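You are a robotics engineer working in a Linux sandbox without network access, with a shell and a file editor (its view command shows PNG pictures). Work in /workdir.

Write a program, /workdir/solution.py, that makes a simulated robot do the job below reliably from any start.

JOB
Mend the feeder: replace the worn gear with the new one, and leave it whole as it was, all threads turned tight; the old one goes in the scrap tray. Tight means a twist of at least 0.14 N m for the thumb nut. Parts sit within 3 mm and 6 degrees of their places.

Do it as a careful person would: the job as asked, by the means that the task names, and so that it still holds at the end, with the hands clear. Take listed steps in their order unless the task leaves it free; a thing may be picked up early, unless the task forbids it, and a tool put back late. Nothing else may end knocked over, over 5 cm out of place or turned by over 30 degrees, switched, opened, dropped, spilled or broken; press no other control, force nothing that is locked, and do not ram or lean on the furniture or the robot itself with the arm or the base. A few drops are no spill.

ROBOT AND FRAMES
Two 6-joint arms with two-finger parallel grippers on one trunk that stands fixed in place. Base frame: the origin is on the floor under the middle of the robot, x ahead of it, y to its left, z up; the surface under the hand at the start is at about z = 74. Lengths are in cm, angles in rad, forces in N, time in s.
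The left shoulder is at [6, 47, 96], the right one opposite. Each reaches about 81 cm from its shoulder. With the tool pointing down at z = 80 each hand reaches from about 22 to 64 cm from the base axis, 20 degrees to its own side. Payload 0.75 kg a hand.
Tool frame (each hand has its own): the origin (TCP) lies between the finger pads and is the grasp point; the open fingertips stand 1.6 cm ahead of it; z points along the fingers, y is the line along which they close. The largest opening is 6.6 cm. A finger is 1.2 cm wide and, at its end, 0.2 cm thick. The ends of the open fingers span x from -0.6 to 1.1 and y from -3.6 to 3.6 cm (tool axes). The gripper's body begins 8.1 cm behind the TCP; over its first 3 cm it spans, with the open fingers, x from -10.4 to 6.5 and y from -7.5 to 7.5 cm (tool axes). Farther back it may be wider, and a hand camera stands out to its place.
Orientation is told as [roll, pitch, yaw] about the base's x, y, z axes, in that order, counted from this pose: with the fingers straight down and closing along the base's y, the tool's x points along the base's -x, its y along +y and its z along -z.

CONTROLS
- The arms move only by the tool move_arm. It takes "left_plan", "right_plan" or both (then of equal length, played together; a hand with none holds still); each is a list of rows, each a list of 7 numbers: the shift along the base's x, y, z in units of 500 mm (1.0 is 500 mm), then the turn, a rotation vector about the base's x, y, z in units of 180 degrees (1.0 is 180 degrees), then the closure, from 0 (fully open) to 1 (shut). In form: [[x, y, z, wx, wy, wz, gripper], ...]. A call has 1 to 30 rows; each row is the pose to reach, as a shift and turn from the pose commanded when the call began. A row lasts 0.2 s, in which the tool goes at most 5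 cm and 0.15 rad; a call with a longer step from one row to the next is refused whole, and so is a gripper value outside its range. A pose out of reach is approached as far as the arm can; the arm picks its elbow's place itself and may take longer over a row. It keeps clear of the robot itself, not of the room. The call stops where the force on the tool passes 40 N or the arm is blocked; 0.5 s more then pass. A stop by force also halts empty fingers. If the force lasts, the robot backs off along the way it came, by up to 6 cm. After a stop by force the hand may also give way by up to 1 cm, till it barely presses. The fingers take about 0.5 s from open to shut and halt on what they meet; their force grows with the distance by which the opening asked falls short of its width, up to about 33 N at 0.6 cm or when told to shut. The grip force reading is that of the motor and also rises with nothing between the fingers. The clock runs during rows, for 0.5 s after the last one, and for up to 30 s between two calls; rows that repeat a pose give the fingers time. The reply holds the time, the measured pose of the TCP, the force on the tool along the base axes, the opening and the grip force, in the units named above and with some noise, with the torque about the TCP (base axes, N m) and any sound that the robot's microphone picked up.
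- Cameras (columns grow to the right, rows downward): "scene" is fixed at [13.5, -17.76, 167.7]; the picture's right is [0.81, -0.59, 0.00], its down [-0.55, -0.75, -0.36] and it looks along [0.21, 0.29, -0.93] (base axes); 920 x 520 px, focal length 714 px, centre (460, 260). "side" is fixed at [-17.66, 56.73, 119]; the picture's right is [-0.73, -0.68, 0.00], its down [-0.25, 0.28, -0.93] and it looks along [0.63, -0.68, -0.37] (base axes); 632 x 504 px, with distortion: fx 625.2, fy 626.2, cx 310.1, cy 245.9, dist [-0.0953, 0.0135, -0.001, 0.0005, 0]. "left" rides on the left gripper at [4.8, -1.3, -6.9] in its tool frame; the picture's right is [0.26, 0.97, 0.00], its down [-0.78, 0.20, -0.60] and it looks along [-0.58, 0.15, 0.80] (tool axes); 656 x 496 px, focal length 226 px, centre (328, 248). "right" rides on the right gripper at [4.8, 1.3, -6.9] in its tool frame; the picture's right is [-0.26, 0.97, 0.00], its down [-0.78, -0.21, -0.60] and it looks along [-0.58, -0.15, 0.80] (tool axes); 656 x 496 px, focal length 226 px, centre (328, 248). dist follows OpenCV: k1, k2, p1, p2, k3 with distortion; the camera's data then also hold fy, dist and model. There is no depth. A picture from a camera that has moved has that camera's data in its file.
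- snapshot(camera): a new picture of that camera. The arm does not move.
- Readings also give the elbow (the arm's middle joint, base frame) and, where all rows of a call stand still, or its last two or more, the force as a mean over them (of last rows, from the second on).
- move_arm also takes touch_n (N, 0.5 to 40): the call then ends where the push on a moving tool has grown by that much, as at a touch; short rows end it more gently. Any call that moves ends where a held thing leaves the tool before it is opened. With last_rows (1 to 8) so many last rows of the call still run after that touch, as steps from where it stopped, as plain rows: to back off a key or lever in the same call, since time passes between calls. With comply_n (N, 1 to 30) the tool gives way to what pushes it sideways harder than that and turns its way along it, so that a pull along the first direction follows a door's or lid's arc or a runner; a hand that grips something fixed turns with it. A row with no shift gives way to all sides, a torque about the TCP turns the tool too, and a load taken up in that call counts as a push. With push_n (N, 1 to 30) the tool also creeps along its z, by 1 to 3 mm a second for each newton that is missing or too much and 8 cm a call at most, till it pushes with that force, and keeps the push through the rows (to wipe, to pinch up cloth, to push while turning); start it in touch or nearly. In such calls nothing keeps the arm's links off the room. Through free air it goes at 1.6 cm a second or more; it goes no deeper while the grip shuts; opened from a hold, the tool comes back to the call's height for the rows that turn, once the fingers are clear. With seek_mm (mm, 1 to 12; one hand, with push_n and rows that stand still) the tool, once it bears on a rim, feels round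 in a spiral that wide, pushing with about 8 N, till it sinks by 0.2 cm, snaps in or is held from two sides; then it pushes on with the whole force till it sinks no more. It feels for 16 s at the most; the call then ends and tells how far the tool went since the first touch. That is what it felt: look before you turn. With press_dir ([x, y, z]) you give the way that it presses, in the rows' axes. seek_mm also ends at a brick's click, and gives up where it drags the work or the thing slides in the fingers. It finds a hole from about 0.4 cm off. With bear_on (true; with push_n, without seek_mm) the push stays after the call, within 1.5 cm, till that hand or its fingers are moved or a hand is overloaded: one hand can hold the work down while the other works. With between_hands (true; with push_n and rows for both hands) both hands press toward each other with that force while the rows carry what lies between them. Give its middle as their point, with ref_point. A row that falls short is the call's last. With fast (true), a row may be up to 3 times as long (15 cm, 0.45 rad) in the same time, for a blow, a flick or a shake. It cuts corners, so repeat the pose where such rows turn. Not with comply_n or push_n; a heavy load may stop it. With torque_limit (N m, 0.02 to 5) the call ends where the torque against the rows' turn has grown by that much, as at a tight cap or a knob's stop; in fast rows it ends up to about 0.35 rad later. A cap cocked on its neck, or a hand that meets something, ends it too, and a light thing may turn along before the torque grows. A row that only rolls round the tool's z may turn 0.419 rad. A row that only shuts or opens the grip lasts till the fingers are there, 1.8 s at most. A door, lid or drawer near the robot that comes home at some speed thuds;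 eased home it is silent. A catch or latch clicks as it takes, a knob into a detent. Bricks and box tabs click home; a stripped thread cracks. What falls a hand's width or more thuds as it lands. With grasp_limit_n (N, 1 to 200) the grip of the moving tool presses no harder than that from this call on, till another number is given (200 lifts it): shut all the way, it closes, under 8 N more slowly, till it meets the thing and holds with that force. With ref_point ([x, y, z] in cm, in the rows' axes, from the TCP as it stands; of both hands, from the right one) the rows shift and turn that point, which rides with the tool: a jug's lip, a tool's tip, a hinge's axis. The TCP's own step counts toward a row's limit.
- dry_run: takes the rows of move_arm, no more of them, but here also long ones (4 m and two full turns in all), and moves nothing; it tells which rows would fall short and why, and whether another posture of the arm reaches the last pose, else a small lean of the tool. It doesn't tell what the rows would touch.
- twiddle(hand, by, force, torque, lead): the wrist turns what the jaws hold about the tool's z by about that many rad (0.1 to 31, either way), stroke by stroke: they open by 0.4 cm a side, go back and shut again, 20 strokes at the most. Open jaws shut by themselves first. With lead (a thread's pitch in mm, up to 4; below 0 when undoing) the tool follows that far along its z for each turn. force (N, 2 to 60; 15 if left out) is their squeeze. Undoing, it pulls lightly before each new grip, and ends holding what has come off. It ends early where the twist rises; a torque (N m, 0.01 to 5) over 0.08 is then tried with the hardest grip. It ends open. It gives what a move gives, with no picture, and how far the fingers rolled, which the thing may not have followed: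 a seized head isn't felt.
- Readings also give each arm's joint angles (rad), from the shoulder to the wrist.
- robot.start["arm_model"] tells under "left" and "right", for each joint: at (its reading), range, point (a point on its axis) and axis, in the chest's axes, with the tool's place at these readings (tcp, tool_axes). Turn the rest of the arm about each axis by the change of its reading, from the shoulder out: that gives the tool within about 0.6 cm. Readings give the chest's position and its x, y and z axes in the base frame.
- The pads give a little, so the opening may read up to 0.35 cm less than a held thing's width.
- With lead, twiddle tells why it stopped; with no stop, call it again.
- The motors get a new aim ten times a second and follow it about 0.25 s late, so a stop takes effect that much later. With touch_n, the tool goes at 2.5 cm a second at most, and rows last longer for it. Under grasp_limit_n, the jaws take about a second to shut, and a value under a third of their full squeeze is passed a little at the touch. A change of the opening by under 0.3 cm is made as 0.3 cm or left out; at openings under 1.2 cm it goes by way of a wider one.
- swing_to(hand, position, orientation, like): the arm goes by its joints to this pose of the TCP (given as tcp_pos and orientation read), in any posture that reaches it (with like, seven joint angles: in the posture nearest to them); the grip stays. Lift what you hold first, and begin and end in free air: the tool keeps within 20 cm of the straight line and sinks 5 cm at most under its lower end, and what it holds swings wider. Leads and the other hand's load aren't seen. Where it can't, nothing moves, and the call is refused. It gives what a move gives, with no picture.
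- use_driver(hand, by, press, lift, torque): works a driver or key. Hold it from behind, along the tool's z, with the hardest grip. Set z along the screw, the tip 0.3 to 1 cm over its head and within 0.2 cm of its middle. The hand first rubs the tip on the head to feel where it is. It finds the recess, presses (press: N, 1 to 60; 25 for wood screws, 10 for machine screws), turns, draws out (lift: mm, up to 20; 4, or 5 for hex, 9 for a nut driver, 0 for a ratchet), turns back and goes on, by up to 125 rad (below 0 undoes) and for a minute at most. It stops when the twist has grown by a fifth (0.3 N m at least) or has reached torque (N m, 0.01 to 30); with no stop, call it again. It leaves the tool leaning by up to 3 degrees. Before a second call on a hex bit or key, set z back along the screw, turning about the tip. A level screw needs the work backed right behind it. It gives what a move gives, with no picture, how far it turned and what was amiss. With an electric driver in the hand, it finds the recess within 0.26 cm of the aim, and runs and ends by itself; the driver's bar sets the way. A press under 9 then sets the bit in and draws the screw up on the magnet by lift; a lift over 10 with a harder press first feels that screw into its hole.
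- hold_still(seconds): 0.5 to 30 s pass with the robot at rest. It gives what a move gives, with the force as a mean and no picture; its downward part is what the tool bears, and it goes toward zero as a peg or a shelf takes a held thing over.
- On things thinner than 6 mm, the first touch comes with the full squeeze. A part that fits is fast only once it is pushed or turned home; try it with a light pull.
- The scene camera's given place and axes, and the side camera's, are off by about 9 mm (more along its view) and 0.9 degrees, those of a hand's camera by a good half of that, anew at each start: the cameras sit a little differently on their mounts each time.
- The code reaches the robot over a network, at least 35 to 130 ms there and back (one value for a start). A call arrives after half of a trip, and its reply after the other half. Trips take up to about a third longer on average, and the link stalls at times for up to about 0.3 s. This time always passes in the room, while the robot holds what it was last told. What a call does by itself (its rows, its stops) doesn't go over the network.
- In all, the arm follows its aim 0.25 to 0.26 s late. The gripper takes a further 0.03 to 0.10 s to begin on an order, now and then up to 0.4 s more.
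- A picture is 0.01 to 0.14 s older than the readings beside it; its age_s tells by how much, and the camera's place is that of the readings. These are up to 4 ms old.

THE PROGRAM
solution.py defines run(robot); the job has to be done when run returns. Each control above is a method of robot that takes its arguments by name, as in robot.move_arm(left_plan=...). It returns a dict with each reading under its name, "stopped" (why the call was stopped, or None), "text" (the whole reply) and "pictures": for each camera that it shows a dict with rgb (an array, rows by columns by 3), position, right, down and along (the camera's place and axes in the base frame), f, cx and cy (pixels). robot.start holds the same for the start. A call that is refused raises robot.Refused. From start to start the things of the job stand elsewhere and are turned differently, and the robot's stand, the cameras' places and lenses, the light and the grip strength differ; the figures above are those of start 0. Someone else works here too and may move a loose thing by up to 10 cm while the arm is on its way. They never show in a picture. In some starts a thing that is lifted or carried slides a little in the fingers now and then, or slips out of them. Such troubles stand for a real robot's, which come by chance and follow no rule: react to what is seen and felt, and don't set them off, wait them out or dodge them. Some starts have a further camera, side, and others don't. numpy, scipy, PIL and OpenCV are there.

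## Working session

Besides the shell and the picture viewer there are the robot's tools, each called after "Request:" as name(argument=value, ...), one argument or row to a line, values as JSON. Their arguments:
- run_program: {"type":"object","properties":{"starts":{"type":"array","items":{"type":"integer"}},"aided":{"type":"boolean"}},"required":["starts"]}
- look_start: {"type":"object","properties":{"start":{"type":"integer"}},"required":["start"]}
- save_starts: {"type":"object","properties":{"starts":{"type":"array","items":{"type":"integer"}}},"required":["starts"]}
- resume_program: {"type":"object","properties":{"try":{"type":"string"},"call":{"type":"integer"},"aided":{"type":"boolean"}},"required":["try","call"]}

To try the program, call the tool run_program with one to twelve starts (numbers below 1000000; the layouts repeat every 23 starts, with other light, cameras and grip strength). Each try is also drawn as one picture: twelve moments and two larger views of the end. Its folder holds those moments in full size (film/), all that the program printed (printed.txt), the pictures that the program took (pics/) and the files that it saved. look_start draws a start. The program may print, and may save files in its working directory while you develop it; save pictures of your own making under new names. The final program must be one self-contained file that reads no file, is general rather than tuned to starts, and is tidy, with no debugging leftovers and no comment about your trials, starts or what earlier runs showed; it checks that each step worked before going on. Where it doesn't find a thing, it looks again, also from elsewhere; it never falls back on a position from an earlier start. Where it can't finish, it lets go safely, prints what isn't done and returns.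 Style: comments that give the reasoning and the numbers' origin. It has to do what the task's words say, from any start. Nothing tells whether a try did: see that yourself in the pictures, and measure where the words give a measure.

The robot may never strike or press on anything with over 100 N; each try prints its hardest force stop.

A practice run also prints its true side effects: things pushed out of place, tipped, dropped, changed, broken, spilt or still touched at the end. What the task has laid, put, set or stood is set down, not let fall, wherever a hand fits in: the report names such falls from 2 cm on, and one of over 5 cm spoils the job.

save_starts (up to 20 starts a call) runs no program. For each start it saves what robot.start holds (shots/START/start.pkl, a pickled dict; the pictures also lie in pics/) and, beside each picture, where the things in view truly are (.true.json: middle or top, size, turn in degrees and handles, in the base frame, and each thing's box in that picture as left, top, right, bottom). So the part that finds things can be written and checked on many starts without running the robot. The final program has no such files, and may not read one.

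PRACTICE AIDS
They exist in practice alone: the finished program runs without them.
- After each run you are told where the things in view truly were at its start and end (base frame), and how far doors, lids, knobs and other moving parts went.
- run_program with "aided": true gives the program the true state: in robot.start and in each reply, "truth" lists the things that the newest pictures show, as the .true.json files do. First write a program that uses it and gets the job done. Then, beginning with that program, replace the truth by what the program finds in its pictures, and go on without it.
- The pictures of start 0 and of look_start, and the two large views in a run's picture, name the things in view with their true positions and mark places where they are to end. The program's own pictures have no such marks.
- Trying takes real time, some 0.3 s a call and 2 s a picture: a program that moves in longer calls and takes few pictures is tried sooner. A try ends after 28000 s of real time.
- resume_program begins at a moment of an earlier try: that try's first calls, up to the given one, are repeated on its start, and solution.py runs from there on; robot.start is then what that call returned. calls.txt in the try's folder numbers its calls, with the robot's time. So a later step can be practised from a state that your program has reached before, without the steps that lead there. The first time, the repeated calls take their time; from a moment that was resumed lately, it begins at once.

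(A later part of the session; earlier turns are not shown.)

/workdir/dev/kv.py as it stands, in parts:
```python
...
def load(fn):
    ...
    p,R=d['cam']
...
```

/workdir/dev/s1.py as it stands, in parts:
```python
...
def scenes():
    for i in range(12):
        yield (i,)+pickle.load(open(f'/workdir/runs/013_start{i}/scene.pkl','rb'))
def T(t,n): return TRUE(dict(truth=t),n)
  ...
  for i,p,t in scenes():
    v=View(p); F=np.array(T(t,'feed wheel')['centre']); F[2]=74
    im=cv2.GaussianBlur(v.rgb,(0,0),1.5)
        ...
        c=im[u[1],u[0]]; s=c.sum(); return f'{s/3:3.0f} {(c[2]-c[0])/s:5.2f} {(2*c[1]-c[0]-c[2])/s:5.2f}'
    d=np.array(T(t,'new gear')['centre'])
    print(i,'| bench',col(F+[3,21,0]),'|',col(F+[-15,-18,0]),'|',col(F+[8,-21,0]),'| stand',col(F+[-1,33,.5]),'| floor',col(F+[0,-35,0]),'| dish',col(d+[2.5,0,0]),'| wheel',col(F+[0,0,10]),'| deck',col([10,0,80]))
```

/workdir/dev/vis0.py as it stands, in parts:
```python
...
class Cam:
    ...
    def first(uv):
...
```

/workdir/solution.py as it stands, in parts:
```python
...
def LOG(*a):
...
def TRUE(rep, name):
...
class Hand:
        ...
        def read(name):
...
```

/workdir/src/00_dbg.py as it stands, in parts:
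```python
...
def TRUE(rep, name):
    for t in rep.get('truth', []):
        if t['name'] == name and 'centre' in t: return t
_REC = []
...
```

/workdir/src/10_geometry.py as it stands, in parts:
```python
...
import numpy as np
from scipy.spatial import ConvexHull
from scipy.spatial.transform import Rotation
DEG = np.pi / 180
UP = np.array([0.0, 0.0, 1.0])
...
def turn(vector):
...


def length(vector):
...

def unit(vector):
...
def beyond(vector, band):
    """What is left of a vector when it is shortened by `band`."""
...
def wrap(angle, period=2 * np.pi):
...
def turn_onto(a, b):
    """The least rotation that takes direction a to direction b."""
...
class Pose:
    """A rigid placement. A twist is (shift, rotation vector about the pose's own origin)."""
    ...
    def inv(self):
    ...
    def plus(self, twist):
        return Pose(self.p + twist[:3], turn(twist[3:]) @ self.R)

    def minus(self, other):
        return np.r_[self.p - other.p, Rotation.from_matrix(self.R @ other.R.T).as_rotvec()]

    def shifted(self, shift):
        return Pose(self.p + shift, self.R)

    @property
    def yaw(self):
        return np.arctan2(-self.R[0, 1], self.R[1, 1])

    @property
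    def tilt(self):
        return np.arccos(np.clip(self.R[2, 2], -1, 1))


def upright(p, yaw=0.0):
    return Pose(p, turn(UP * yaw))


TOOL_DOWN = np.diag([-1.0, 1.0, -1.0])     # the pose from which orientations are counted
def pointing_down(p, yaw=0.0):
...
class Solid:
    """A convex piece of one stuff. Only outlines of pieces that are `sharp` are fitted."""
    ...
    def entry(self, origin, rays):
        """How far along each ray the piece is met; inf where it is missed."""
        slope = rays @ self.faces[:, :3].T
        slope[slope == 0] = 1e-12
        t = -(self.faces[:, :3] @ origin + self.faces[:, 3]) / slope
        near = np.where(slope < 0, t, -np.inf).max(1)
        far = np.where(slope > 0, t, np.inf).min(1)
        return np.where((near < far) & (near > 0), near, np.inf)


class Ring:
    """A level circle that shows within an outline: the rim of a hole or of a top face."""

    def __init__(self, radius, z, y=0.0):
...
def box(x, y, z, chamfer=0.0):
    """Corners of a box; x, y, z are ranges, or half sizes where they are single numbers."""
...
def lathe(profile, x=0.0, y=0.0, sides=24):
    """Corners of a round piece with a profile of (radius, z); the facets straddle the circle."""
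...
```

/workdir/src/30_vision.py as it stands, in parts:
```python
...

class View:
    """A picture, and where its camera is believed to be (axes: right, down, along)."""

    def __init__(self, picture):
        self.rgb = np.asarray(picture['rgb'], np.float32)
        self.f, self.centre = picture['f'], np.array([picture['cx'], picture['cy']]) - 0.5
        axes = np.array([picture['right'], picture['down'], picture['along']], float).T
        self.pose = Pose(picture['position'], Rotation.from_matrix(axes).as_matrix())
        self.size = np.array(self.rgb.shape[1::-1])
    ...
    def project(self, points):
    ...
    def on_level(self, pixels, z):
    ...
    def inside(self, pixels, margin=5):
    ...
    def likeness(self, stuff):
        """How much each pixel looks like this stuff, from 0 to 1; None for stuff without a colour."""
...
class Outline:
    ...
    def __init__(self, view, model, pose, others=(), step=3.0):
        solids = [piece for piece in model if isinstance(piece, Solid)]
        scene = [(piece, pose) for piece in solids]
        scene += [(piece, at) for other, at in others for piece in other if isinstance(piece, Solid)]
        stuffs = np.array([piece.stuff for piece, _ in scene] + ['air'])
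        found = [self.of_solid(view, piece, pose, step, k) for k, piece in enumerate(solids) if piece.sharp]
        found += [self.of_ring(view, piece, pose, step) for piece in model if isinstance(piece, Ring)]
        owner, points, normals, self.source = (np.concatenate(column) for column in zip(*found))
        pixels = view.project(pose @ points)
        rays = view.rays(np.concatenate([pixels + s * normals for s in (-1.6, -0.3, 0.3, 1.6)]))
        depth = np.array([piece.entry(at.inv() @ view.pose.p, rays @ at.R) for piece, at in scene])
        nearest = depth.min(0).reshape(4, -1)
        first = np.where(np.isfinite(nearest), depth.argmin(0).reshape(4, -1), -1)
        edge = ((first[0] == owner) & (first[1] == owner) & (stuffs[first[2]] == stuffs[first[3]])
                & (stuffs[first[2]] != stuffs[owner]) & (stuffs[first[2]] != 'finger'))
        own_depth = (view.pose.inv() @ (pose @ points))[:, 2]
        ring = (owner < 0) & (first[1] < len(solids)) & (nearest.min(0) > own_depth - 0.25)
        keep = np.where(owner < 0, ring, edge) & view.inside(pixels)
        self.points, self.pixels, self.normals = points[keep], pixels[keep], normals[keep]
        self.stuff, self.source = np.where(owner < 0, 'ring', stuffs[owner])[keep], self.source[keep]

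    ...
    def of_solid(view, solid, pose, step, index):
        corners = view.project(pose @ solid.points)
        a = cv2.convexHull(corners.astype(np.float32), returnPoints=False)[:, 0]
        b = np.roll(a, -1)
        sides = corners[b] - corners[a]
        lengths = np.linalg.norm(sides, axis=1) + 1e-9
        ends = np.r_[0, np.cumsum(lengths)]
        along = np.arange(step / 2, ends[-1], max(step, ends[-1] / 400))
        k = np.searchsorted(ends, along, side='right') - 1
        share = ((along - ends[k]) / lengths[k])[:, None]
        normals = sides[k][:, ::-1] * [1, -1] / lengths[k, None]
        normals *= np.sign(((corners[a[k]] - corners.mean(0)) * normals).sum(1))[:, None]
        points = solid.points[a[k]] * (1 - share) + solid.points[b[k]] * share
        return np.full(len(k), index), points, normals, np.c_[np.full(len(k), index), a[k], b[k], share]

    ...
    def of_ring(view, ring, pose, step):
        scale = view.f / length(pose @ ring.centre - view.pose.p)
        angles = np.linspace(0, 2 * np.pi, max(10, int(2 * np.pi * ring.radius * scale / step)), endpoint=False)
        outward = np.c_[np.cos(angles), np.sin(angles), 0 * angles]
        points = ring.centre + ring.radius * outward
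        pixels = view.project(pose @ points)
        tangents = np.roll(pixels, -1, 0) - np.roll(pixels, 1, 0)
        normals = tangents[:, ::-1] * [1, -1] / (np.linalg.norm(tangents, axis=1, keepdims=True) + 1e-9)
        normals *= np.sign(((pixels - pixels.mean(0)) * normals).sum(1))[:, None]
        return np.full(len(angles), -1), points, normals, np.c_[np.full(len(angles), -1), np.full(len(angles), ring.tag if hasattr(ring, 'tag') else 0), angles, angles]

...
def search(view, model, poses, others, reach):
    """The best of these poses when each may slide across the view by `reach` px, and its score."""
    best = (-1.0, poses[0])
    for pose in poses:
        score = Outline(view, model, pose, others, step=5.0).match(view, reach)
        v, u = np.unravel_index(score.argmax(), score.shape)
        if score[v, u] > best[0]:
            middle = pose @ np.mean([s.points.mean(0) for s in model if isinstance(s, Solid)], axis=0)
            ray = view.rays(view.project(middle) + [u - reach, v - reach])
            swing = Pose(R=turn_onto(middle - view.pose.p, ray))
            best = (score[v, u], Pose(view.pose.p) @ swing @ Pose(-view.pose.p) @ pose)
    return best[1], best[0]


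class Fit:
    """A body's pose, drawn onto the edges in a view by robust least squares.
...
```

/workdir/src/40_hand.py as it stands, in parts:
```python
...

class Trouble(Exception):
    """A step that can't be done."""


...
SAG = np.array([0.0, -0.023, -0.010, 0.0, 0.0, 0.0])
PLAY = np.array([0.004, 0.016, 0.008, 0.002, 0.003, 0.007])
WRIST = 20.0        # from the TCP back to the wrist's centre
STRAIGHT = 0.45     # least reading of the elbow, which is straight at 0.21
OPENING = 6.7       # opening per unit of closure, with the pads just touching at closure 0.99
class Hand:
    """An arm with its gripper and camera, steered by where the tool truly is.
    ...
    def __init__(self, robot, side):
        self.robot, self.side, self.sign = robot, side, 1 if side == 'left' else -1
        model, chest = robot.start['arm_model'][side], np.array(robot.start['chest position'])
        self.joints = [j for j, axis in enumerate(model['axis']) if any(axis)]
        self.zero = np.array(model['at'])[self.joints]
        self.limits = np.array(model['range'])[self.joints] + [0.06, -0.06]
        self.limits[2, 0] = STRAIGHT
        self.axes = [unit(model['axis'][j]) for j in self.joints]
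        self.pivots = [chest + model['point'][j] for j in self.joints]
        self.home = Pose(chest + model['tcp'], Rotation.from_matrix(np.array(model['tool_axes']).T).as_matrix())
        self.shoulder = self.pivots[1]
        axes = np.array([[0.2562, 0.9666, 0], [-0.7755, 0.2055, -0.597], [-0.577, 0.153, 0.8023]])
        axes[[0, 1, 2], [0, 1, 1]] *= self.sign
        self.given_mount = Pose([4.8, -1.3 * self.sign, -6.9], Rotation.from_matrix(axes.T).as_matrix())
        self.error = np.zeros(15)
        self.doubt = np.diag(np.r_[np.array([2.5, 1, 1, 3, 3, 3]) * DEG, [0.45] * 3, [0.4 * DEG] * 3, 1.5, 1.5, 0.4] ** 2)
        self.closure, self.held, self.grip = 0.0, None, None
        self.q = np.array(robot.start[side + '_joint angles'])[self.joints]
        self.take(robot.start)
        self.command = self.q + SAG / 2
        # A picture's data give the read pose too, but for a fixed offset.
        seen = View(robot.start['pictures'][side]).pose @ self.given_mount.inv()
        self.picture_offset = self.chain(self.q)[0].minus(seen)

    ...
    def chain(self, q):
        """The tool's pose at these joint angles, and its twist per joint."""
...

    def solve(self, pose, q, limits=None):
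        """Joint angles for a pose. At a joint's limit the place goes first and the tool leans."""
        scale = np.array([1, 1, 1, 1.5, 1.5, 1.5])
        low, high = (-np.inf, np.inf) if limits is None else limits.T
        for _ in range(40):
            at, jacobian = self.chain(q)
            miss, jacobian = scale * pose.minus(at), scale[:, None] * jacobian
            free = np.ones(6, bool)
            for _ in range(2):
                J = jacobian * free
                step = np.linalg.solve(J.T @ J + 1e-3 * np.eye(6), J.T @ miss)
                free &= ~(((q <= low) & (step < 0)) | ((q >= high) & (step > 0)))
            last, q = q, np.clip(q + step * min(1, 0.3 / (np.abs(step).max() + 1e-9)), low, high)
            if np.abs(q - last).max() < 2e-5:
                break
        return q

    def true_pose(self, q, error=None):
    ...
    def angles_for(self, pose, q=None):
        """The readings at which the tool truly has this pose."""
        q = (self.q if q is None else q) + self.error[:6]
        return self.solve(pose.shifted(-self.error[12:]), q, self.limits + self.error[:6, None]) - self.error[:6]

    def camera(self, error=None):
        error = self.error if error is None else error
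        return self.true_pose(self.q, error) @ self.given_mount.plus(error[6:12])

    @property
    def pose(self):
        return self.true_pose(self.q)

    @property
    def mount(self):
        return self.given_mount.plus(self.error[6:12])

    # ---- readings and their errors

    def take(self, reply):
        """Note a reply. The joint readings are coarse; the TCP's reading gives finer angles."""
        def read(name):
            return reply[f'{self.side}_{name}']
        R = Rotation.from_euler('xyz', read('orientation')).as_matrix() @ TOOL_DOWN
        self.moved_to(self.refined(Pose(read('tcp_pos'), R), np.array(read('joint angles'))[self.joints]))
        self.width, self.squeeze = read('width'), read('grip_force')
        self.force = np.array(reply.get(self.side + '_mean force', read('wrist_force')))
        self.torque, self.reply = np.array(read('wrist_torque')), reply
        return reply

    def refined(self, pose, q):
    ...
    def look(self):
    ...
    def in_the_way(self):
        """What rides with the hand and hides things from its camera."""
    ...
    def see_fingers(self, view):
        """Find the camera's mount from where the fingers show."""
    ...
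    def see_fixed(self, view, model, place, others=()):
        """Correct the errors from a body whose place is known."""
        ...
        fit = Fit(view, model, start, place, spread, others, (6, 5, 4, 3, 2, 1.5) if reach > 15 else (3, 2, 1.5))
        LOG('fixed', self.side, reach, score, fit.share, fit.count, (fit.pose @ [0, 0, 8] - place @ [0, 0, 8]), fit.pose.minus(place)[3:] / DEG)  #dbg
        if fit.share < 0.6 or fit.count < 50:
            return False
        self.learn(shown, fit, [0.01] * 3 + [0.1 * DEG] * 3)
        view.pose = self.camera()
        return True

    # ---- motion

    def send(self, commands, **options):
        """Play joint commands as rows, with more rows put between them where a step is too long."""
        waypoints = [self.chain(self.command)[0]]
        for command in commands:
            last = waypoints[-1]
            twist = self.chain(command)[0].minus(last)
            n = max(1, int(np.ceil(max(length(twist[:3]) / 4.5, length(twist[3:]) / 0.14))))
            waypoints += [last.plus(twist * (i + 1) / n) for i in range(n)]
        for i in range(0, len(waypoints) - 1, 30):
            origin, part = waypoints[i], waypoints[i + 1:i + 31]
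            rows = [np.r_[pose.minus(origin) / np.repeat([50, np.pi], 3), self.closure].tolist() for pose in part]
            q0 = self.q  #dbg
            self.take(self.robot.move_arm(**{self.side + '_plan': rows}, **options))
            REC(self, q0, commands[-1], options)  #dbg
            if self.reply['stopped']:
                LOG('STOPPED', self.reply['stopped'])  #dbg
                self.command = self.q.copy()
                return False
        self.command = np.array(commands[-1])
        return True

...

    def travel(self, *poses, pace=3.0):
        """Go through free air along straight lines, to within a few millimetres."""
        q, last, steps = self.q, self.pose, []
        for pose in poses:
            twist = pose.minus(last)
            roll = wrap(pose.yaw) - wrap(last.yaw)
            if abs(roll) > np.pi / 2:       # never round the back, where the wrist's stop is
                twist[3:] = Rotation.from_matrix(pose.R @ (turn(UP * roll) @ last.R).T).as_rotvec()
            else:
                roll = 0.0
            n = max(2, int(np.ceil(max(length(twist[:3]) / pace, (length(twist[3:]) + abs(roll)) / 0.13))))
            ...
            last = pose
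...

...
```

```bash
cd /workdir && cp -r src dev/src_old && python3 - <<'E'
import re
p='src/10_geometry.py'; s=open(p).read()
s=s.replace('''        return np.where((near < far) & (near > 0), near, np.inf)
''','''        return np.where((near < far) & (near > 0), near, np.inf)

    def gap(self, points):
        """How far the nearest of these points is from the piece, at least."""
        return (points @ self.faces[:, :3].T + self.faces[:, 3]).max(1).min()
''')
s=s.replace('''def upright(p, yaw=0.0):''','''def angle_between(a, b):
    return np.arccos(np.clip(unit(a) @ unit(b), -1, 1))


def upright(p, yaw=0.0):''')
s=s.replace('''    @property
    def yaw(self):''','''    def turned(self, R, point):
        """Rotated by R about a point that is given in the pose's own frame."""
        return Pose(self @ point - R @ self.R @ point, R @ self.R)

    @property
    def yaw(self):''')
open(p,'w').write(s)
E
cat > src/20_models.py <<'E'


# ---------------------------------------------------------------- the things
# Sizes are in cm, measured in close pictures. Each body has its origin in the middle of its foot.
# The feeder's origin is on its shaft; the stud for the nut is on its -y side.

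BENCH = 74.0
FLOOR = 0.4     # of the tray and of the dish, over the bench
POST = 3.3      # from the shaft to the two posts that bear the cover
TIP = 1.6       # the fingertips stand this far ahead of the TCP

FRAME = [Solid('blue', box(3.2, 3.2, (0, 2.1), 0.27)),
         Solid('blue', box(1.17, 5.41, (0, 0.41))),
         Solid('motor', box(2.0, 2.0, (2.1, 4.4), 0.2), sharp=False),
         Solid('red', box(2.285, 4.185, (4.4, 4.99), 0.125)),
         Solid('red', lathe([(0.56, 5), (0.56, 7.19)], y=POST, sides=16)),
         Solid('red', lathe([(0.56, 5), (0.56, 7.19)], y=-POST, sides=16)),
         Solid('dark', box((-4.49, 1.5), (2.06, 2.64), (5.15, 5.5))),
         Solid('idler', lathe([(0.65, 5.2), (0.65, 6.3)], y=1.9, sides=12), sharp=False),
         Solid('tube', box((1.2, 3.6), (0.7, 1.5), (5.0, 5.9)), sharp=False),
         Solid('steel', lathe([(0.25, 5.0), (0.25, 9.15), (0.1, 9.45)], sides=12), sharp=False),
         Solid('steel', lathe([(0.24, 7.2), (0.24, 8.77), (0.1, 8.97)], y=-POST, sides=12), sharp=False),
         Solid('steel', lathe([(0.24, 7.2), (0.24, 7.7), (0.1, 7.9)], y=POST, sides=12), sharp=False)]


def gear(stuff):
    return [Solid(stuff, lathe([(1.015, 0), (1.015, 0.88)])), Solid(stuff, lathe([(0.795, 0.88), (0.795, 1.98)]))]


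MODEL = dict(
    wheel=[Solid('white', lathe([(1.55, 0), (1.55, 0.9)])),
           Solid('white', lathe([(1.46, 0.9), (1.46, 1.42), (1.28, 1.6)]))],
    nut=[Solid('metal', lathe([(0.6, 0), (0.6, 0.42)]), sharp=False),
         Solid('metal', lathe([(1.065, 0.42), (1.065, 1.38)])), Ring(0.29, 1.38), Ring(1.04, 1.38)],
    cover=[Solid('yellow', box(1.7, 4.2, (0, 0.8)))] + [Ring(0.295, 0.8, y) for y in (-POST, 0, POST)],
    worn=gear('dark'),
    new=gear('brass') + [Ring(0.3, 1.98)],
    tray=[Solid('red', box(5, 5, (0, FLOOR)))]
    + [Solid('red', box((4.6, 5), 5, (0, 2.2)) @ turn(UP * k * np.pi / 2)) for k in range(4)])

# seat: where the part's foot belongs on the feeder. entry: the tip of the pin that it goes on.
# rests: the height at which it lies when merely put on. tips: the fingertips' height over its foot.
# width: what the fingers read on it. opening: room for them round it, short of the feeder's pieces.
Part = namedtuple('Part', 'title seat entry rests tips width opening')
PARTS = dict(wheel=Part('feed wheel', (0, 0, 8.4), 9.45, 8.5, 0.3, 3.07, 4.4),
             nut=Part('thumb nut', (0, -POST, 8.0), 8.97, 8.5, 0.35, 2.05, 3.2),
             cover=Part('cover', (0, 0, 7.2), 9.45, 7.2, 0.15, 3.32, 4.8),
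             worn=Part('worn gear', (0, 0, 5.0), 9.45, 5.0, 1.15, 1.48, 2.6),
             new=Part('new gear', (0, 0, 5.0), 9.45, 5.0, 1.15, 1.48, 2.8))


def solids(model):
    return [piece for piece in model if isinstance(piece, Solid)]


def fingers(opening):
    """Both fingers in the tool frame: the wedge at each tip, and the bulge behind it."""
    h, pieces = opening / 2, []
    for side in (1, -1):
        tip = [(x, h + y, TIP) for x in (-0.164, 0.825) for y in (0.002, 0.169)]
        back = [(-1.068, h + 0.245, -1), (1.52, h + 0.169, -1), (1.349, h + 1.303, -1), (-1.068, h + 1.303, -1)]
        rest = back + [(x, h + y, -5) for x in (-2.5, 2.4) for y in (0.3, 3.6)] + [(1.8, h + 3.0, -2.6)]
        pieces += [Solid('finger', np.array(tip + back) * [1, side, 1]),
                   Solid('finger', np.array(rest) * [1, side, 1], sharp=False)]
    return pieces


def gripper_points(opening):
    """Points on what may strike things: the fingers' backs, the camera, and the gripper body's face."""
    points = [(x, y, -8.1) for x in np.linspace(-10.4, 6.5, 12) for y in np.linspace(-7.5, 7.5, 11)]
    points += [(x, y, -5.4) for x in (3, 5, 7) for y in np.linspace(-3.3, 3.3, 5)]
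    for back in np.linspace(0, 7, 11):
        y = opening / 2 + np.interp(back, [0, 2.6, 4.2, 6.6], [0.17, 1.3, 3.0, 3.6])
        points += [(0.3 + x * (0.5 + 0.3 * back), side * y, TIP - back) for x in (-1, 0, 1) for side in (-1, 1)]
    return np.array(points)
E
sed -i '1i from collections import namedtuple\n' src/10_geometry.py
python3 - <<'E'
p='/workdir/src/30_vision.py'; s=open(p).read()
s=s.replace('''        solids = [piece for piece in model if isinstance(piece, Solid)]
        scene = [(piece, pose) for piece in solids]
        scene += [(piece, at) for other, at in others for piece in other if isinstance(piece, Solid)]
''','''        own = solids(model)
        scene = [(piece, pose) for piece in own] + [(piece, at) for other, at in others for piece in solids(other)]
''')
s=s.replace("for k, piece in enumerate(solids) if","for k, piece in enumerate(own) if").replace("(first[1] < len(solids))","(first[1] < len(own))")
s=s.replace("owner, points, normals, self.source = ","owner, points, normals = ")
s=s.replace("        self.stuff, self.source = np.where(owner < 0, 'ring', stuffs[owner])[keep], self.source[keep]","        self.stuff = np.where(owner < 0, 'ring', stuffs[owner])[keep]")
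s=s.replace(", np.c_[np.full(len(k), index), a[k], b[k], share]","")
s=s.replace(", np.c_[np.full(len(angles), -1), np.full(len(angles), ring.tag if hasattr(ring, 'tag') else 0), angles, angles]","")
s=s.replace("np.mean([s.points.mean(0) for s in model if isinstance(s, Solid)], axis=0)","np.mean([piece.points.mean(0) for piece in solids(model)], axis=0)")
open(p,'w').write(s)
E
cat > src/35_bench.py <<'E'


class Bench:
    """The bench top as one view shows it, laid out in square cells.

    `bare` is where the bench's own colour shows. `top` also takes in whatever is narrower than
    16 cm, so the things of the job lie within it, and the leaflet with its drawings does not.
    """

    CELL = 0.25
    GRID = np.stack(np.meshgrid(np.arange(10, 80, CELL), np.arange(-50, 50, CELL), [BENCH], indexing='ij'), -1)[:, :, 0]

    def __init__(self, view):
        pixels = view.project(self.GRID).astype(np.float32)
        flat = cv2.remap(cv2.GaussianBlur(view.rgb, (0, 0), 1.0), pixels[..., 0], pixels[..., 1], cv2.INTER_LINEAR)
        # The hands' common working area is mostly bare. The bench's tint varies by 0.015 across it,
        # and is 0.04 or more from that of grey and white things.
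        working = (np.abs(self.GRID[..., :2] - [40, 5]) < [10, 20]).all(-1) & view.inside(pixels)
        self.colour = np.median(tint(flat[working]), axis=0)
        bare = (np.abs(tint(flat) - self.colour) < [0.03, 0.025, 0.45]).all(-1).astype(np.uint8)
        pieces = cv2.connectedComponents(cv2.morphologyEx(bare, cv2.MORPH_OPEN, self.disc(1)))[1]
        self.bare = pieces == np.bincount(pieces[working])[1:].argmax() + 1
        rim = len(self.disc(16))
        top = cv2.morphologyEx(np.pad(self.bare, rim).astype(np.uint8), cv2.MORPH_CLOSE, self.disc(16))
        self.top = top[rim:-rim, rim:-rim] > 0
        self.room, self.inland, self.outside = (distance_transform_edt(np.pad(mask, 1))[1:-1, 1:-1] * self.CELL
                                                for mask in (self.bare, self.top, ~self.top))

    def disc(self, diameter):
        return cv2.getStructuringElement(cv2.MORPH_ELLIPSE, (int(diameter / self.CELL) | 1,) * 2)

    def cell(self, points):
        index = np.round((np.asarray(points)[..., :2] - self.GRID[0, 0, :2]) / self.CELL).astype(int)
        return tuple(np.clip(index, 0, np.array(self.top.shape) - 1).T)

    def gap(self, points):
        """How far points keep from what borders the top. That is taken to rise at 50 degrees, as the leaflet does."""
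        out = self.outside[self.cell(points)] - self.inland[self.cell(points)]
        return ((points[:, 2] - BENCH) * np.cos(50 * DEG) - out * np.sin(50 * DEG)).min()

    def patches(self, view, mask, height):
        """The patches of a picture's mask that lie on the top, as (pose, length, width) at this height."""
        found = []
        for contour in cv2.findContours(mask.astype(np.uint8), cv2.RETR_EXTERNAL, cv2.CHAIN_APPROX_SIMPLE)[0]:
            outline = view.on_level(contour[:, 0], BENCH + height)[:, :2].astype(np.float32)
            middle, (a, b), angle = cv2.minAreaRect(outline)
            pose = upright([*middle, BENCH], angle * DEG - (np.pi / 2 if a > b else 0))
            if min(a, b) > 0.5 and self.top[self.cell(pose.p)]:
                found.append((pose, max(a, b), min(a, b)))
        return found
E
python3 - <<'E'
p='/workdir/src/30_vision.py'; s=open(p).read()
s=s.replace('''class View:''','''def tint(rgb):
    """Blueness, greenness and log brightness: shade changes only the last."""
    r, g, b = np.moveaxis(rgb, -1, 0)
    total = r + g + b + 1
    return np.stack([(b - r) / total, (2 * g - r - b) / total, np.log(total)], -1)


class View:''')
open(p,'w').write(s)
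p='/workdir/src/10_geometry.py'; s=open(p).read()
s=s.replace("from scipy.spatial import ConvexHull","from scipy.ndimage import distance_transform_edt\nfrom scipy.spatial import ConvexHull")
open(p,'w').write(s)
E
cat > dev/build.sh <<'E'
#!/bin/bash
cd /workdir; cat src/*.py "$@" > solution.py; python3 -m py_compile solution.py
E
cat > dev/s3.py <<'E'
import sys,pickle,time,glob
exec(''.join(open(f).read() for f in sorted(glob.glob('/workdir/src/[0-3]*.py'))))
def T(t,n): return TRUE(dict(truth=t),n)
def feeder_model(mounted):
    return FRAME+[Solid(s.stuff,s.points+PARTS[n].seat,s.sharp and n in('cover','wheel')) for n in mounted for s in solids(MODEL[n])]
for i in range(12):
    p,t=pickle.load(open(f'/workdir/runs/013_start{i}/scene.pkl','rb')); t0=time.time()
    v=View(p); B=Bench(v); M=feeder_model(['worn','cover','nut','wheel'])
    Ft=np.array(T(t,'feed wheel')['centre']); out=[]
    y=cv2.morphologyEx((v.likeness('yellow')>0.5).astype('u1'),cv2.MORPH_CLOSE,np.ones((7,7)))
    for P,a,b in B.patches(v,y,8):
        if a<3: continue
        st,sc=search(v,M,[upright(P.p,k*np.pi/12) for k in range(-12,12)],(),20)
        st=upright(v.on_level(v.project(st@[0,0,6]),BENCH+6)-6*UP,st.yaw)
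        f=Fit(v,M,st,st,[1,1,.01,.01,.01,.2])
        out.append((sc,f.share,f.count,f.pose,a,b))
    out.sort(key=lambda o:-o[0])
    F=out[0][3]
    LOG(i,'feeder',[f'{o[0]:.2f} {o[1]:.2f} {o[2]} {o[4]:.1f}x{o[5]:.1f}' for o in out],(F.p-Ft)[:2],F.yaw/DEG,time.time()-t0)
    off=(F.p-Ft)[:2]
    for P,a,b in B.patches(v,v.likeness('red')>0.5,2):
        if a<6: continue
        st,sc=search(v,MODEL['tray'],[P],[(M,F)],15); f=Fit(v,MODEL['tray'],st,st,[1,1,.05,.01,.01,.2],[(M,F)])
        LOG('   tray',a,b,sc,f.share,f.count,f.pose.p[:2]-off-T(t,'scrap tray')['top'][:2],wrap(f.pose.yaw-T(t,'scrap tray')['yaw']*DEG,np.pi/2)/DEG)
    for P,a,b in B.patches(v,v.likeness('brass')>0.5,1.4):
        if a>5: continue
        st,sc=search(v,MODEL['new'],[P.shifted(UP*.4)],[(M,F)],8); f=Fit(v,MODEL['new'],st,st,[1,1,.05,.01,.01,.01],[(M,F)])
        LOG('   gear',a,b,sc,f.share,f.count,f.pose.p[:2]-off-T(t,'new gear')['centre'][:2])
E
python3 dev/s3.py
```

```text
0 feeder ['0.92 0.97 152 8.6x3.9', '0.26 0.31 31 4.6x3.8'] [ 0.58 -1.  ] -0.32 0.75Traceback (most recent call last):
  File "/workdir/dev/s3.py", line 24, in <module>
    LOG('   tray',a,b,sc,f.share,f.count,f.pose.p[:2]-off-T(t,'scrap tray')['top'][:2],wrap(f.pose.yaw-T(t,'scrap tray')['yaw']*DEG,np.pi/2)/DEG)
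                                                          ~~~~~~~~~~~~~~~~~^^^^^^^
TypeError: 'NoneType' object is not subscriptable
```

```bash
cd /workdir && sed -i "s/if t\['name'\] == name and 'centre' in t: return t/if t['name'] == name: return t/" src/00_dbg.py && python3 dev/s3.py
```

```text
0 feeder ['0.92 0.97 152 8.6x3.9', '0.26 0.31 31 4.6x3.8'] [ 0.58 -1.  ] -0.32 0.78
   tray 10.47 10.27 1.00 0.91 48 [ 0.01 -0.13] -0.41
   tray 7.00 4.68 0.23 0.23 7 [-1.8  17.22] 18.44
   gear 2.28 2.09 1.00 1.00 24 [-0.03  0.14]
   gear 2.65 0.86 0.78 0.62 15 [ 8.81 27.77]
   gear 2.99 1.09 0.74 0.62 15 [20.01 25.53]
1 feeder ['0.87 0.94 152 8.6x3.7', '0.34 0.41 63 22.2x9.7', '0.32 0.51 73 5.4x1.6', '0.32 0.46 61 7.0x6.9'] [0.41 0.06] 0.46 1.37
   tray 10.39 10.13 1.00 0.87 62 [-0.17 -0.41] 0.08
   tray 8.82 1.93 0.28 0.16 6 [10.14 -7.  ] 18.36
   gear 2.37 2.00 0.99 0.96 22 [-0.01 -0.02]
   gear 2.47 0.96 0.75 0.60 15 [-7.07 21.58]
   gear 2.27 0.97 0.72 0.60 15 [-7.38 30.98]
   gear 3.01 1.19 0.74 0.71 17 [ 4.44 19.43]
   gear 2.38 1.08 0.67 0.68 17 [-1.09 32.19]
   gear 3.94 2.45 0.76 0.72 18 [-1.8  37.91]
   gear 0.82 0.53 0.62 0.48 12 [-11.41  54.98]
   gear 2.51 1.36 0.74 0.62 16 [-1.73 41.38]
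   gear 2.61 1.51 0.80 0.80 20 [-1.62 44.28]
   gear 4.23 3.13 0.65 0.54 14 [-6.95 60.06]
   gear 2.75 2.11 0.70 0.84 21 [-1.58 55.58]
   gear 3.52 3.16 0.51 0.52 12 [-1.92 60.32]
2 feeder ['0.95 0.96 118 8.7x4.5'] [0.84 0.08] 0.56 0.40
   tray 10.25 10.22 1.00 0.94 63 [-0.01 -0.23] 0.94
   tray 6.66 1.43 0.24 0.49 21 [ 4.7 10. ] -12.95
   gear 1.94 1.91 1.00 1.00 18 [-0.23  0.07]
3 feeder ['0.91 0.96 103 9.0x4.4', '0.41 0.61 70 8.5x5.9', '0.33 0.56 70 7.7x3.7', '0.33 0.46 50 9.1x6.7', '0.33 0.52 59 7.7x4.2', '0.30 0.45 50 7.5x3.9', '0.27 0.55 60 12.6x6.9'] [0.94 2.79] -0.27 2.09
   tray 8.78 1.81 0.29 0.30 13 [-3.92 12.06] -44.47
   tray 10.66 10.28 1.00 0.98 51 [-0.15 -0.  ] -0.27
   gear 2.10 1.83 1.00 1.00 19 [-0.1   0.08]
   gear 1.16 0.70 0.76 0.86 18 [29.56 65.62]
   gear 1.22 0.74 0.77 0.81 17 [29.15 65.49]
   gear 1.51 0.74 0.75 0.76 16 [29.23 62.78]
   gear 1.09 0.76 0.74 0.76 16 [31.09 56.35]
   gear 1.46 0.74 0.23 0.00 0 [37.78 69.33]
   gear 0.96 0.81 0.79 0.81 17 [29.9  42.03]
   gear 2.29 0.62 0.73 0.68 15 [32.68 42.53]
   gear 2.73 1.21 0.81 0.80 16 [33.85 32.23]
4 feeder ['0.89 0.97 103 8.9x4.3'] [-0.15 -0.27] -0.56 0.33
   tray 8.86 1.97 0.27 0.30 10 [-0.79 13.41] 13.88
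   tray 10.63 10.36 1.00 1.00 53 [-0.16 -0.14] -0.06
   gear 3.40 1.75 0.72 0.68 15 [ 1.15 45.15]
   gear 2.18 1.00 0.83 0.65 13 [10.32 21.31]
   gear 2.02 1.97 1.00 1.00 18 [-0.08  0.28]
   gear 2.48 1.31 0.86 0.85 17 [21.81 18.78]
5 feeder ['0.85 0.95 153 8.5x3.7'] [ 0.54 -0.22] 0.03 0.41
   tray 10.28 10.11 1.00 0.93 84 [-0.14  0.03] -0.59
   tray 8.64 1.94 0.23 0.16 7 [8.3  5.09] -2.78
   gear 2.19 1.79 1.00 1.00 23 [-0.08 -0.03]
   gear 2.02 0.67 0.71 0.74 17 [ 9.67 25.17]
   gear 2.77 1.06 0.80 0.65 15 [21.15 23.01]
6 feeder ['0.92 0.98 95 8.6x4.4', '0.38 0.61 79 11.7x7.4', '0.34 0.58 72 4.9x1.0', '0.33 0.50 56 50.0x7.1'] [ 1.29 -1.8 ] -0.40 1.17
   tray 8.75 1.44 0.23 0.17 7 [-0.33 12.82] -12.75
   tray 10.61 10.06 1.00 1.00 54 [-0.26  0.05] 0.41
   gear 2.29 1.03 0.69 0.96 24 [12.54 65.66]
   gear 1.85 0.62 0.68 0.62 15 [17.03 64.35]
   gear 1.83 0.50 0.71 0.71 17 [17.11 59.75]
   gear 2.57 1.10 0.86 0.78 18 [11.21 52.38]
   gear 1.50 0.75 0.62 0.70 16 [22.05 63.72]
   gear 2.34 0.81 0.82 0.70 16 [16.6  53.73]
   gear 2.38 0.94 0.78 0.83 19 [16.24 53.6 ]
   gear 2.33 0.86 0.78 0.95 20 [15.38 48.71]
   gear 2.39 0.62 0.81 0.64 14 [16.9  45.72]
   gear 2.20 0.72 0.76 0.68 15 [16.9  42.48]
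   gear 0.81 0.50 0.73 0.68 15 [16.5  42.54]
   gear 0.74 0.68 0.77 0.85 17 [17.31 36.82]
   gear 2.17 0.92 0.84 0.85 17 [11.02 25.92]
   gear 1.93 1.93 0.92 1.00 13 [-0.05  0.08]
   gear 2.27 1.07 0.81 0.67 14 [22.64 23.76]
7 feeder ['0.89 0.97 147 8.4x4.1'] [0.34 0.11] -0.39 0.39
   tray 8.66 1.81 0.24 0.41 22 [ 3.53 14.28] 34.80
   tray 10.46 10.11 1.00 0.86 62 [-0.26  0.13] -1.12
   gear 2.27 2.05 1.00 1.00 24 [0.07 0.04]
   gear 2.25 0.86 0.73 0.64 16 [ 5.84 20.73]
   gear 2.77 1.06 0.72 0.60 15 [17.52 18.33]
8 feeder ['0.92 0.96 132 8.5x4.3', '0.29 0.56 87 4.2x2.2'] [0.15 1.45] 0.04 0.61
   tray 6.44 1.84 0.28 0.25 14 [ 6.34 16.2 ] -15.90
   tray 10.48 10.14 0.98 0.87 41 [-0.24  0.32] 0.34
   gear 2.03 0.72 0.73 0.65 15 [ 7.49 23.78]
   gear 2.05 2.04 1.00 1.00 21 [ 0.09 -0.07]
   gear 2.37 1.33 0.77 0.67 16 [18.51 21.76]
9 feeder ['0.89 0.98 94 8.7x4.2'] [-0.83  1.82] 0.54 0.40
   tray 8.56 1.74 0.24 0.14 4 [ 0.81 15.4 ] 26.28
   tray 10.40 10.09 0.98 0.77 41 [-0.22  0.19] 0.50
   gear 3.55 1.14 0.65 0.30 6 [-4.48 38.99]
   gear 2.08 1.86 1.00 1.00 17 [ 0.04 -0.17]
   gear 2.66 0.85 0.77 0.28 5 [ 12.37 -14.93]
10 feeder ['0.91 0.90 119 8.7x3.7'] [1.43 0.82] -0.61 0.36
   tray 10.33 10.25 1.00 0.95 54 [-0.27 -0.08] -0.06
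   tray 8.77 1.82 0.29 0.25 9 [ 5.72 19.08] -22.63
   gear 2.07 2.06 1.00 1.00 21 [-0.03  0.16]
   gear 2.39 0.85 0.78 0.59 13 [ 5.24 27.08]
   gear 2.66 1.22 0.80 0.73 16 [16.85 24.58]
11 feeder ['0.86 0.99 122 8.5x4.6'] [0.29 1.55] -0.75 0.35
   tray 10.04 9.75 0.98 0.86 64 [-0.3   0.18] -0.35
   tray 6.55 0.78 0.24 0.44 29 [1.48 7.62] 28.35
   gear 2.86 0.92 0.82 0.58 7 [  5.9  -25.32]
   gear 1.48 0.65 0.96 0.93 14 [0.23 0.11]
```

```bash
cd /workdir && python3 - <<'E'
p='src/40_hand.py'; s=open(p).read()
a=s.index("    def travel(self")
s=s[:a]+'''    def travel(self, *poses):
        """Go through free air along straight lines, to within a few millimetres."""
        q, steps = self.q, []
        for pose in poses:
            start, end = q, self.angles_for(pose, q)
            a, b = self.true_pose(start).p, self.true_pose(end).p
            n = max(2, int(np.ceil(max(length(b - a) / 3, np.abs(end - start).max() / 0.12))))
            for share in np.arange(1, n + 1) / n:
                between = start + (end - start) * share
                before, q = q, self.angles_for(Pose(a + (b - a) * share, self.true_pose(between).R), between)
                steps.append(q + SAG + 0.6 * np.clip((q - before) / 0.003, -1, 1) * PLAY)
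        if not self.send(steps + steps[-1:]):
            raise Mishap(f'the {self.side} arm was stopped on its way')

    def step(self, goal, rise):
        """Rise by so much (sink, if below 0) while the steered point is brought over its place in `goal`.

        The wrist has the least friction, so it takes out the last 0.15 cm, and the lean that this
        leaves is put up with to 1 degree. Errors are taken out by 0.6 per step, as joints slip in
        jerks. Where the base or the shoulder has to turn round, its command skips the dead band.
        """
        now, point = self.pose, self.point
        aim = self.true_pose(self.angles_for(goal.shifted(UP * (self.height + rise - self.height_at(goal)))))
        miss, spin = 0.6 * (goal @ point - now @ point)[:2], 0.6 * aim.minus(now)[3:]
        coarse = beyond(miss, 0.6 * 0.15)
        R = turn(np.r_[beyond(spin[:2], 0.6 * DEG), beyond(spin[2:], 0.15 * DEG)])
        way = self.angles_for(now.turned(R, point).shifted(np.r_[coarse, rise])) - self.q
        wrist = self.chain(self.q + self.error[:6])[1][:, 3:5]
        lever = wrist[:3] + np.cross(wrist[3:].T, now.R @ point).T
        way[3:5] += np.linalg.solve(lever[:2], miss - coarse)
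        wish = [np.sign(way[0]) * (abs(way[0]) > 0.0007), -np.sign(rise), 0, 0, 0, 0]
        lacking = SAG + 0.6 * PLAY * wish - (self.command - self.q)
        slack = np.where(lacking * wish > 0, lacking, 0)
        rows = max(1, int(abs(rise) / 0.3))
        done = self.send([self.command + slack + way * (i + 1) / rows for i in range(rows)])
        STATE(self, '   step', goal)  #dbg
        return done

    def slide(self, goal, pace=0.3, limit=7.0, until=None):
        """Go straight up or down to a pose. False if more than `limit` N resist; free air reads up to 5."""
        way = np.sign(self.height_at(goal) - self.height)
        for _ in range(60):
            rest = way * (self.height_at(goal) - self.height)
            if rest < 0.1 or until in self.heard:
                return True
            if not self.step(goal, way * min(rest, pace)) or -way * self.bearing > limit:
                break
        return False

    def rise(self, by, limit=12.0):
        return self.slide(self.pose.shifted(UP * by), 0.45, limit)

    def settle(self, goal, within=0.07):
        """Take out what is left of the error to the side. The slight sinking keeps the shoulder's friction one way."""
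        for _ in range(5):
            if length((goal @ self.point - self.pose @ self.point)[:2]) < within or self.height < self.height_at(goal) - 0.25:
                return
            self.step(goal, -0.02)

    def relax(self):
        """Put every joint's command in the middle of its dead band: the tool then pushes nowhere."""
        self.send([self.q + SAG])

    def set_opening(self, width):
        self.closure = float(np.clip(0.99 - width / OPENING, 0, 1))
        self.send([self.command] * 2)

    def roll(self, angle):
        """Turn the last joint alone; more than 0 is anticlockwise from above."""
        calls = int(np.ceil(abs(angle) / 3))
        for _ in range(calls):
            part = self.sign * angle / calls
            n, axis = int(np.ceil(abs(part) / 0.4)), self.chain(self.command)[1][3:, 5]
            rows = [[0, 0, 0, *(axis * part * (i + 1) / n / np.pi), self.closure] for i in range(n)]
            if not self.play(rows):
                raise Mishap(f'the {self.side} wrist was stopped')
            self.command = self.command + [0, 0, 0, 0, 0, part]

    @property
    def rolled(self):
        return self.sign * self.q[5]
'''
s=s.replace('''class Trouble(Exception):
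    """A step that can't be done."""
''','''class Mishap(Exception):
    """A step has not worked, but may when it is begun afresh."""


class Trouble(Exception):
    """The job can't be finished."""
''')
s=s.replace('''        """The readings at which the tool truly has this pose."""
        q = (self.q if q is None else q) + self.error[:6]
        return self.solve(pose.shifted(-self.error[12:]), q, self.limits + self.error[:6, None]) - self.error[:6]
''','''        """The readings at which the tool truly has this pose."""
        limits = np.r_[self.limits[:5], [[-np.inf, np.inf]]] + self.error[:6, None]
        q = self.solve(pose.shifted(-self.error[12:]), (self.q if q is None else q) + self.error[:6], limits)
        q = q - self.error[:6]
        return np.r_[q[:5], np.clip(wrap(q[5]), *self.limits[5])]

    def leaned(self, pose):
        """The pose, leaned about the fingertips till the wrist is within easy reach, and that lean."""
        shoulder = self.shoulder + self.error[12:]
        axis = unit(np.cross(UP, shoulder - pose.p))
        for lean in np.arange(60) * DEG:
            tool = pose.turned(turn(axis * lean), [0, 0, TIP])
            if length(tool @ [0, 0, -WRIST] - shoulder) < EASY_REACH:
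                break
        return tool, lean

    def lean_at(self, place):
        return self.leaned(pointing_down(place + UP * (TIP + 1)))[1]
''')
s=s.replace('''    def solve(self, pose, q, limits=None):''','''    def solve(self, pose, q, limits):''').replace("low, high = (-np.inf, np.inf) if limits is None else limits.T","low, high = limits.T")
s=s.replace('''    @property
    def mount(self):
        return self.given_mount.plus(self.error[6:12])
''','''    @property
    def point(self):
        """The point of the tool that is steered: the foot of what it holds, or else between the fingertips."""
        return self.grip.p if self.held else np.array([0, 0, TIP])

    def height_at(self, pose):
        return (pose @ self.point)[2] - BENCH

    @property
    def height(self):
        return self.height_at(self.pose)
''')
s=s.replace('''STRAIGHT = 0.45 ''','''EASY_REACH = 59.3   # from the shoulder to the wrist's centre; the straight arm has 60.5
STRAIGHT = 0.45 ''')
s=s.replace("self.closure, self.held, self.grip = 0.0, None, None","self.closure, self.held, self.grip, self.heard, self.calibrated = 0.0, None, None, set(), False")
s=s.replace('''        self.width, self.squeeze = read('width'), read('grip_force')
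        self.force = np.array(reply.get(self.side + '_mean force', read('wrist_force')))
        self.torque, self.reply = np.array(read('wrist_torque')), reply
        return reply
''','''        self.width, self.stopped = read('width'), reply['stopped']
        self.force = np.array(reply.get(self.side + '_mean force', read('wrist_force')))
        self.twist = -np.array(read('wrist_torque')) @ R[:, 2]      # against turning clockwise
        for line in reply['text'].splitlines():
            if line.startswith('heard'):
                self.heard.update(re.findall('[a-z]+', line))
        self.reply = reply  #dbg
        NOTE(self, reply)  #dbg

    @property
    def bearing(self):
        """The upward force on the tool as the shoulder alone tells it; the elbow's friction drops out."""
        arm = self.chain(self.q)[0] @ [0, 0, -WRIST] - self.shoulder
        return self.force[2] - arm[2] * (self.force[:2] @ arm[:2]) / (arm[:2] @ arm[:2])
''')
a=s.index("    def send(self"); b=s.index("    def travel(self")
s=s[:a]+'''    def play(self, rows):
        """One call of move_arm. False if it was stopped, which also moves the command to where the arm is."""
        self.take(self.robot.move_arm(**{self.side + '_plan': rows}))
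        if self.stopped:
            self.command = self.q.copy()
        if self.held and ('left the tool' in (self.stopped or '') or self.width < 0.6 * PARTS[self.held].width):
            lost, self.held = self.held, None
            raise Mishap(f'the {PARTS[lost].title} slipped out of the fingers')
        return not self.stopped

    def send(self, commands):
        """Play joint commands as rows, with more rows put between them where a step is too long."""
        waypoints = [self.chain(self.command)[0]]
        for command in commands:
            last = waypoints[-1]
            twist = self.chain(command)[0].minus(last)
            n = max(1, int(np.ceil(max(length(twist[:3]) / 4.5, length(twist[3:]) / 0.14))))
            waypoints += [last.plus(twist * (i + 1) / n) for i in range(n)]
        for i in range(0, len(waypoints) - 1, 30):
            origin, part = waypoints[i], waypoints[i + 1:i + 31]
            if not self.play([np.r_[pose.minus(origin) / np.repeat([50, np.pi], 3), self.closure].tolist() for pose in part]):
                return False
        self.command = np.array(commands[-1])
        return True

    def swing(self, q):
        """Go to these joint angles in free air. Rows only shift the command; after this it is known exactly."""
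        like = np.zeros(7)
        like[self.joints] = q
        pose = self.chain(q)[0]
        orientation = Rotation.from_matrix(pose.R @ TOOL_DOWN).as_euler('xyz')
        self.take(self.robot.swing_to(hand=self.side, position=pose.p.tolist(), orientation=orientation.tolist(),
                                      like=like.tolist()))
        self.command = self.q.copy() if self.stopped else q

'''+s[b:]
s=s.replace('''    # ---- motion
''','''    def see_held(self, view, others):
        """Find how the held part sits. The pads fix it along y; it may have slid or tipped between them."""
        tool, model, others = self.pose, MODEL[self.held], list(others) + [(fingers(self.width), self.pose)]
        expected, axes = tool @ self.grip, np.kron(np.eye(2), tool.R)
        tipping = 5 * DEG if self.held == 'cover' else 1.5 * DEG     # the tilt of a short round part hardly shows
        spread = axes @ np.diag(np.square([0.4, 0.04, 0.25, 1 * DEG, tipping, 1 * DEG])) @ axes.T
        fit = Fit(view, model, expected, expected, spread, others)
        start = search(view, model, [expected.shifted(tool.R[:, 2] * d) for d in (-0.4, 0, 0.4, 0.8)], others, 14)[0]
        moved = Fit(view, model, start, expected, spread, others)
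        LOG('held', self.held, fit.share, fit.count, (tool.inv() @ fit.pose).minus(self.grip) / np.repeat([1, DEG], 3), '|', moved.share, moved.count, (tool.inv() @ moved.pose).minus(self.grip) / np.repeat([1, DEG], 3))  #dbg
        fit = moved if moved.share > fit.share + 0.1 else fit
        if fit.share > 0.45:
            self.grip = tool.inv() @ fit.pose

    # ---- motion
''')
open(p,'w').write(s)
p='src/10_geometry.py'; s=open(p).read()
s=s.replace("from collections import namedtuple","import re\nfrom collections import namedtuple")
open(p,'w').write(s)
E
cat > src/00_dbg.py <<'E'
import pickle as _pk, numpy as _np
_np.set_printoptions(precision=2, suppress=True, linewidth=200)
_LOGF = open('log.txt', 'w') if __name__ != '__main__' and not globals().get('OFFLINE') else None
def LOG(*a):
    s = ' '.join(f'{x:.2f}' if isinstance(x, (float, _np.floating)) else str(x) for x in a)
    if _LOGF: _LOGF.write(s + '\n'); _LOGF.flush()
    else: print(s)
_N = [0]; _J = {}
NAMES = dict(wheel='feed wheel', nut='thumb nut', cover='feeder cover', worn='worn gear', new='new gear', tray='scrap tray')
def TRUE(rep, name):
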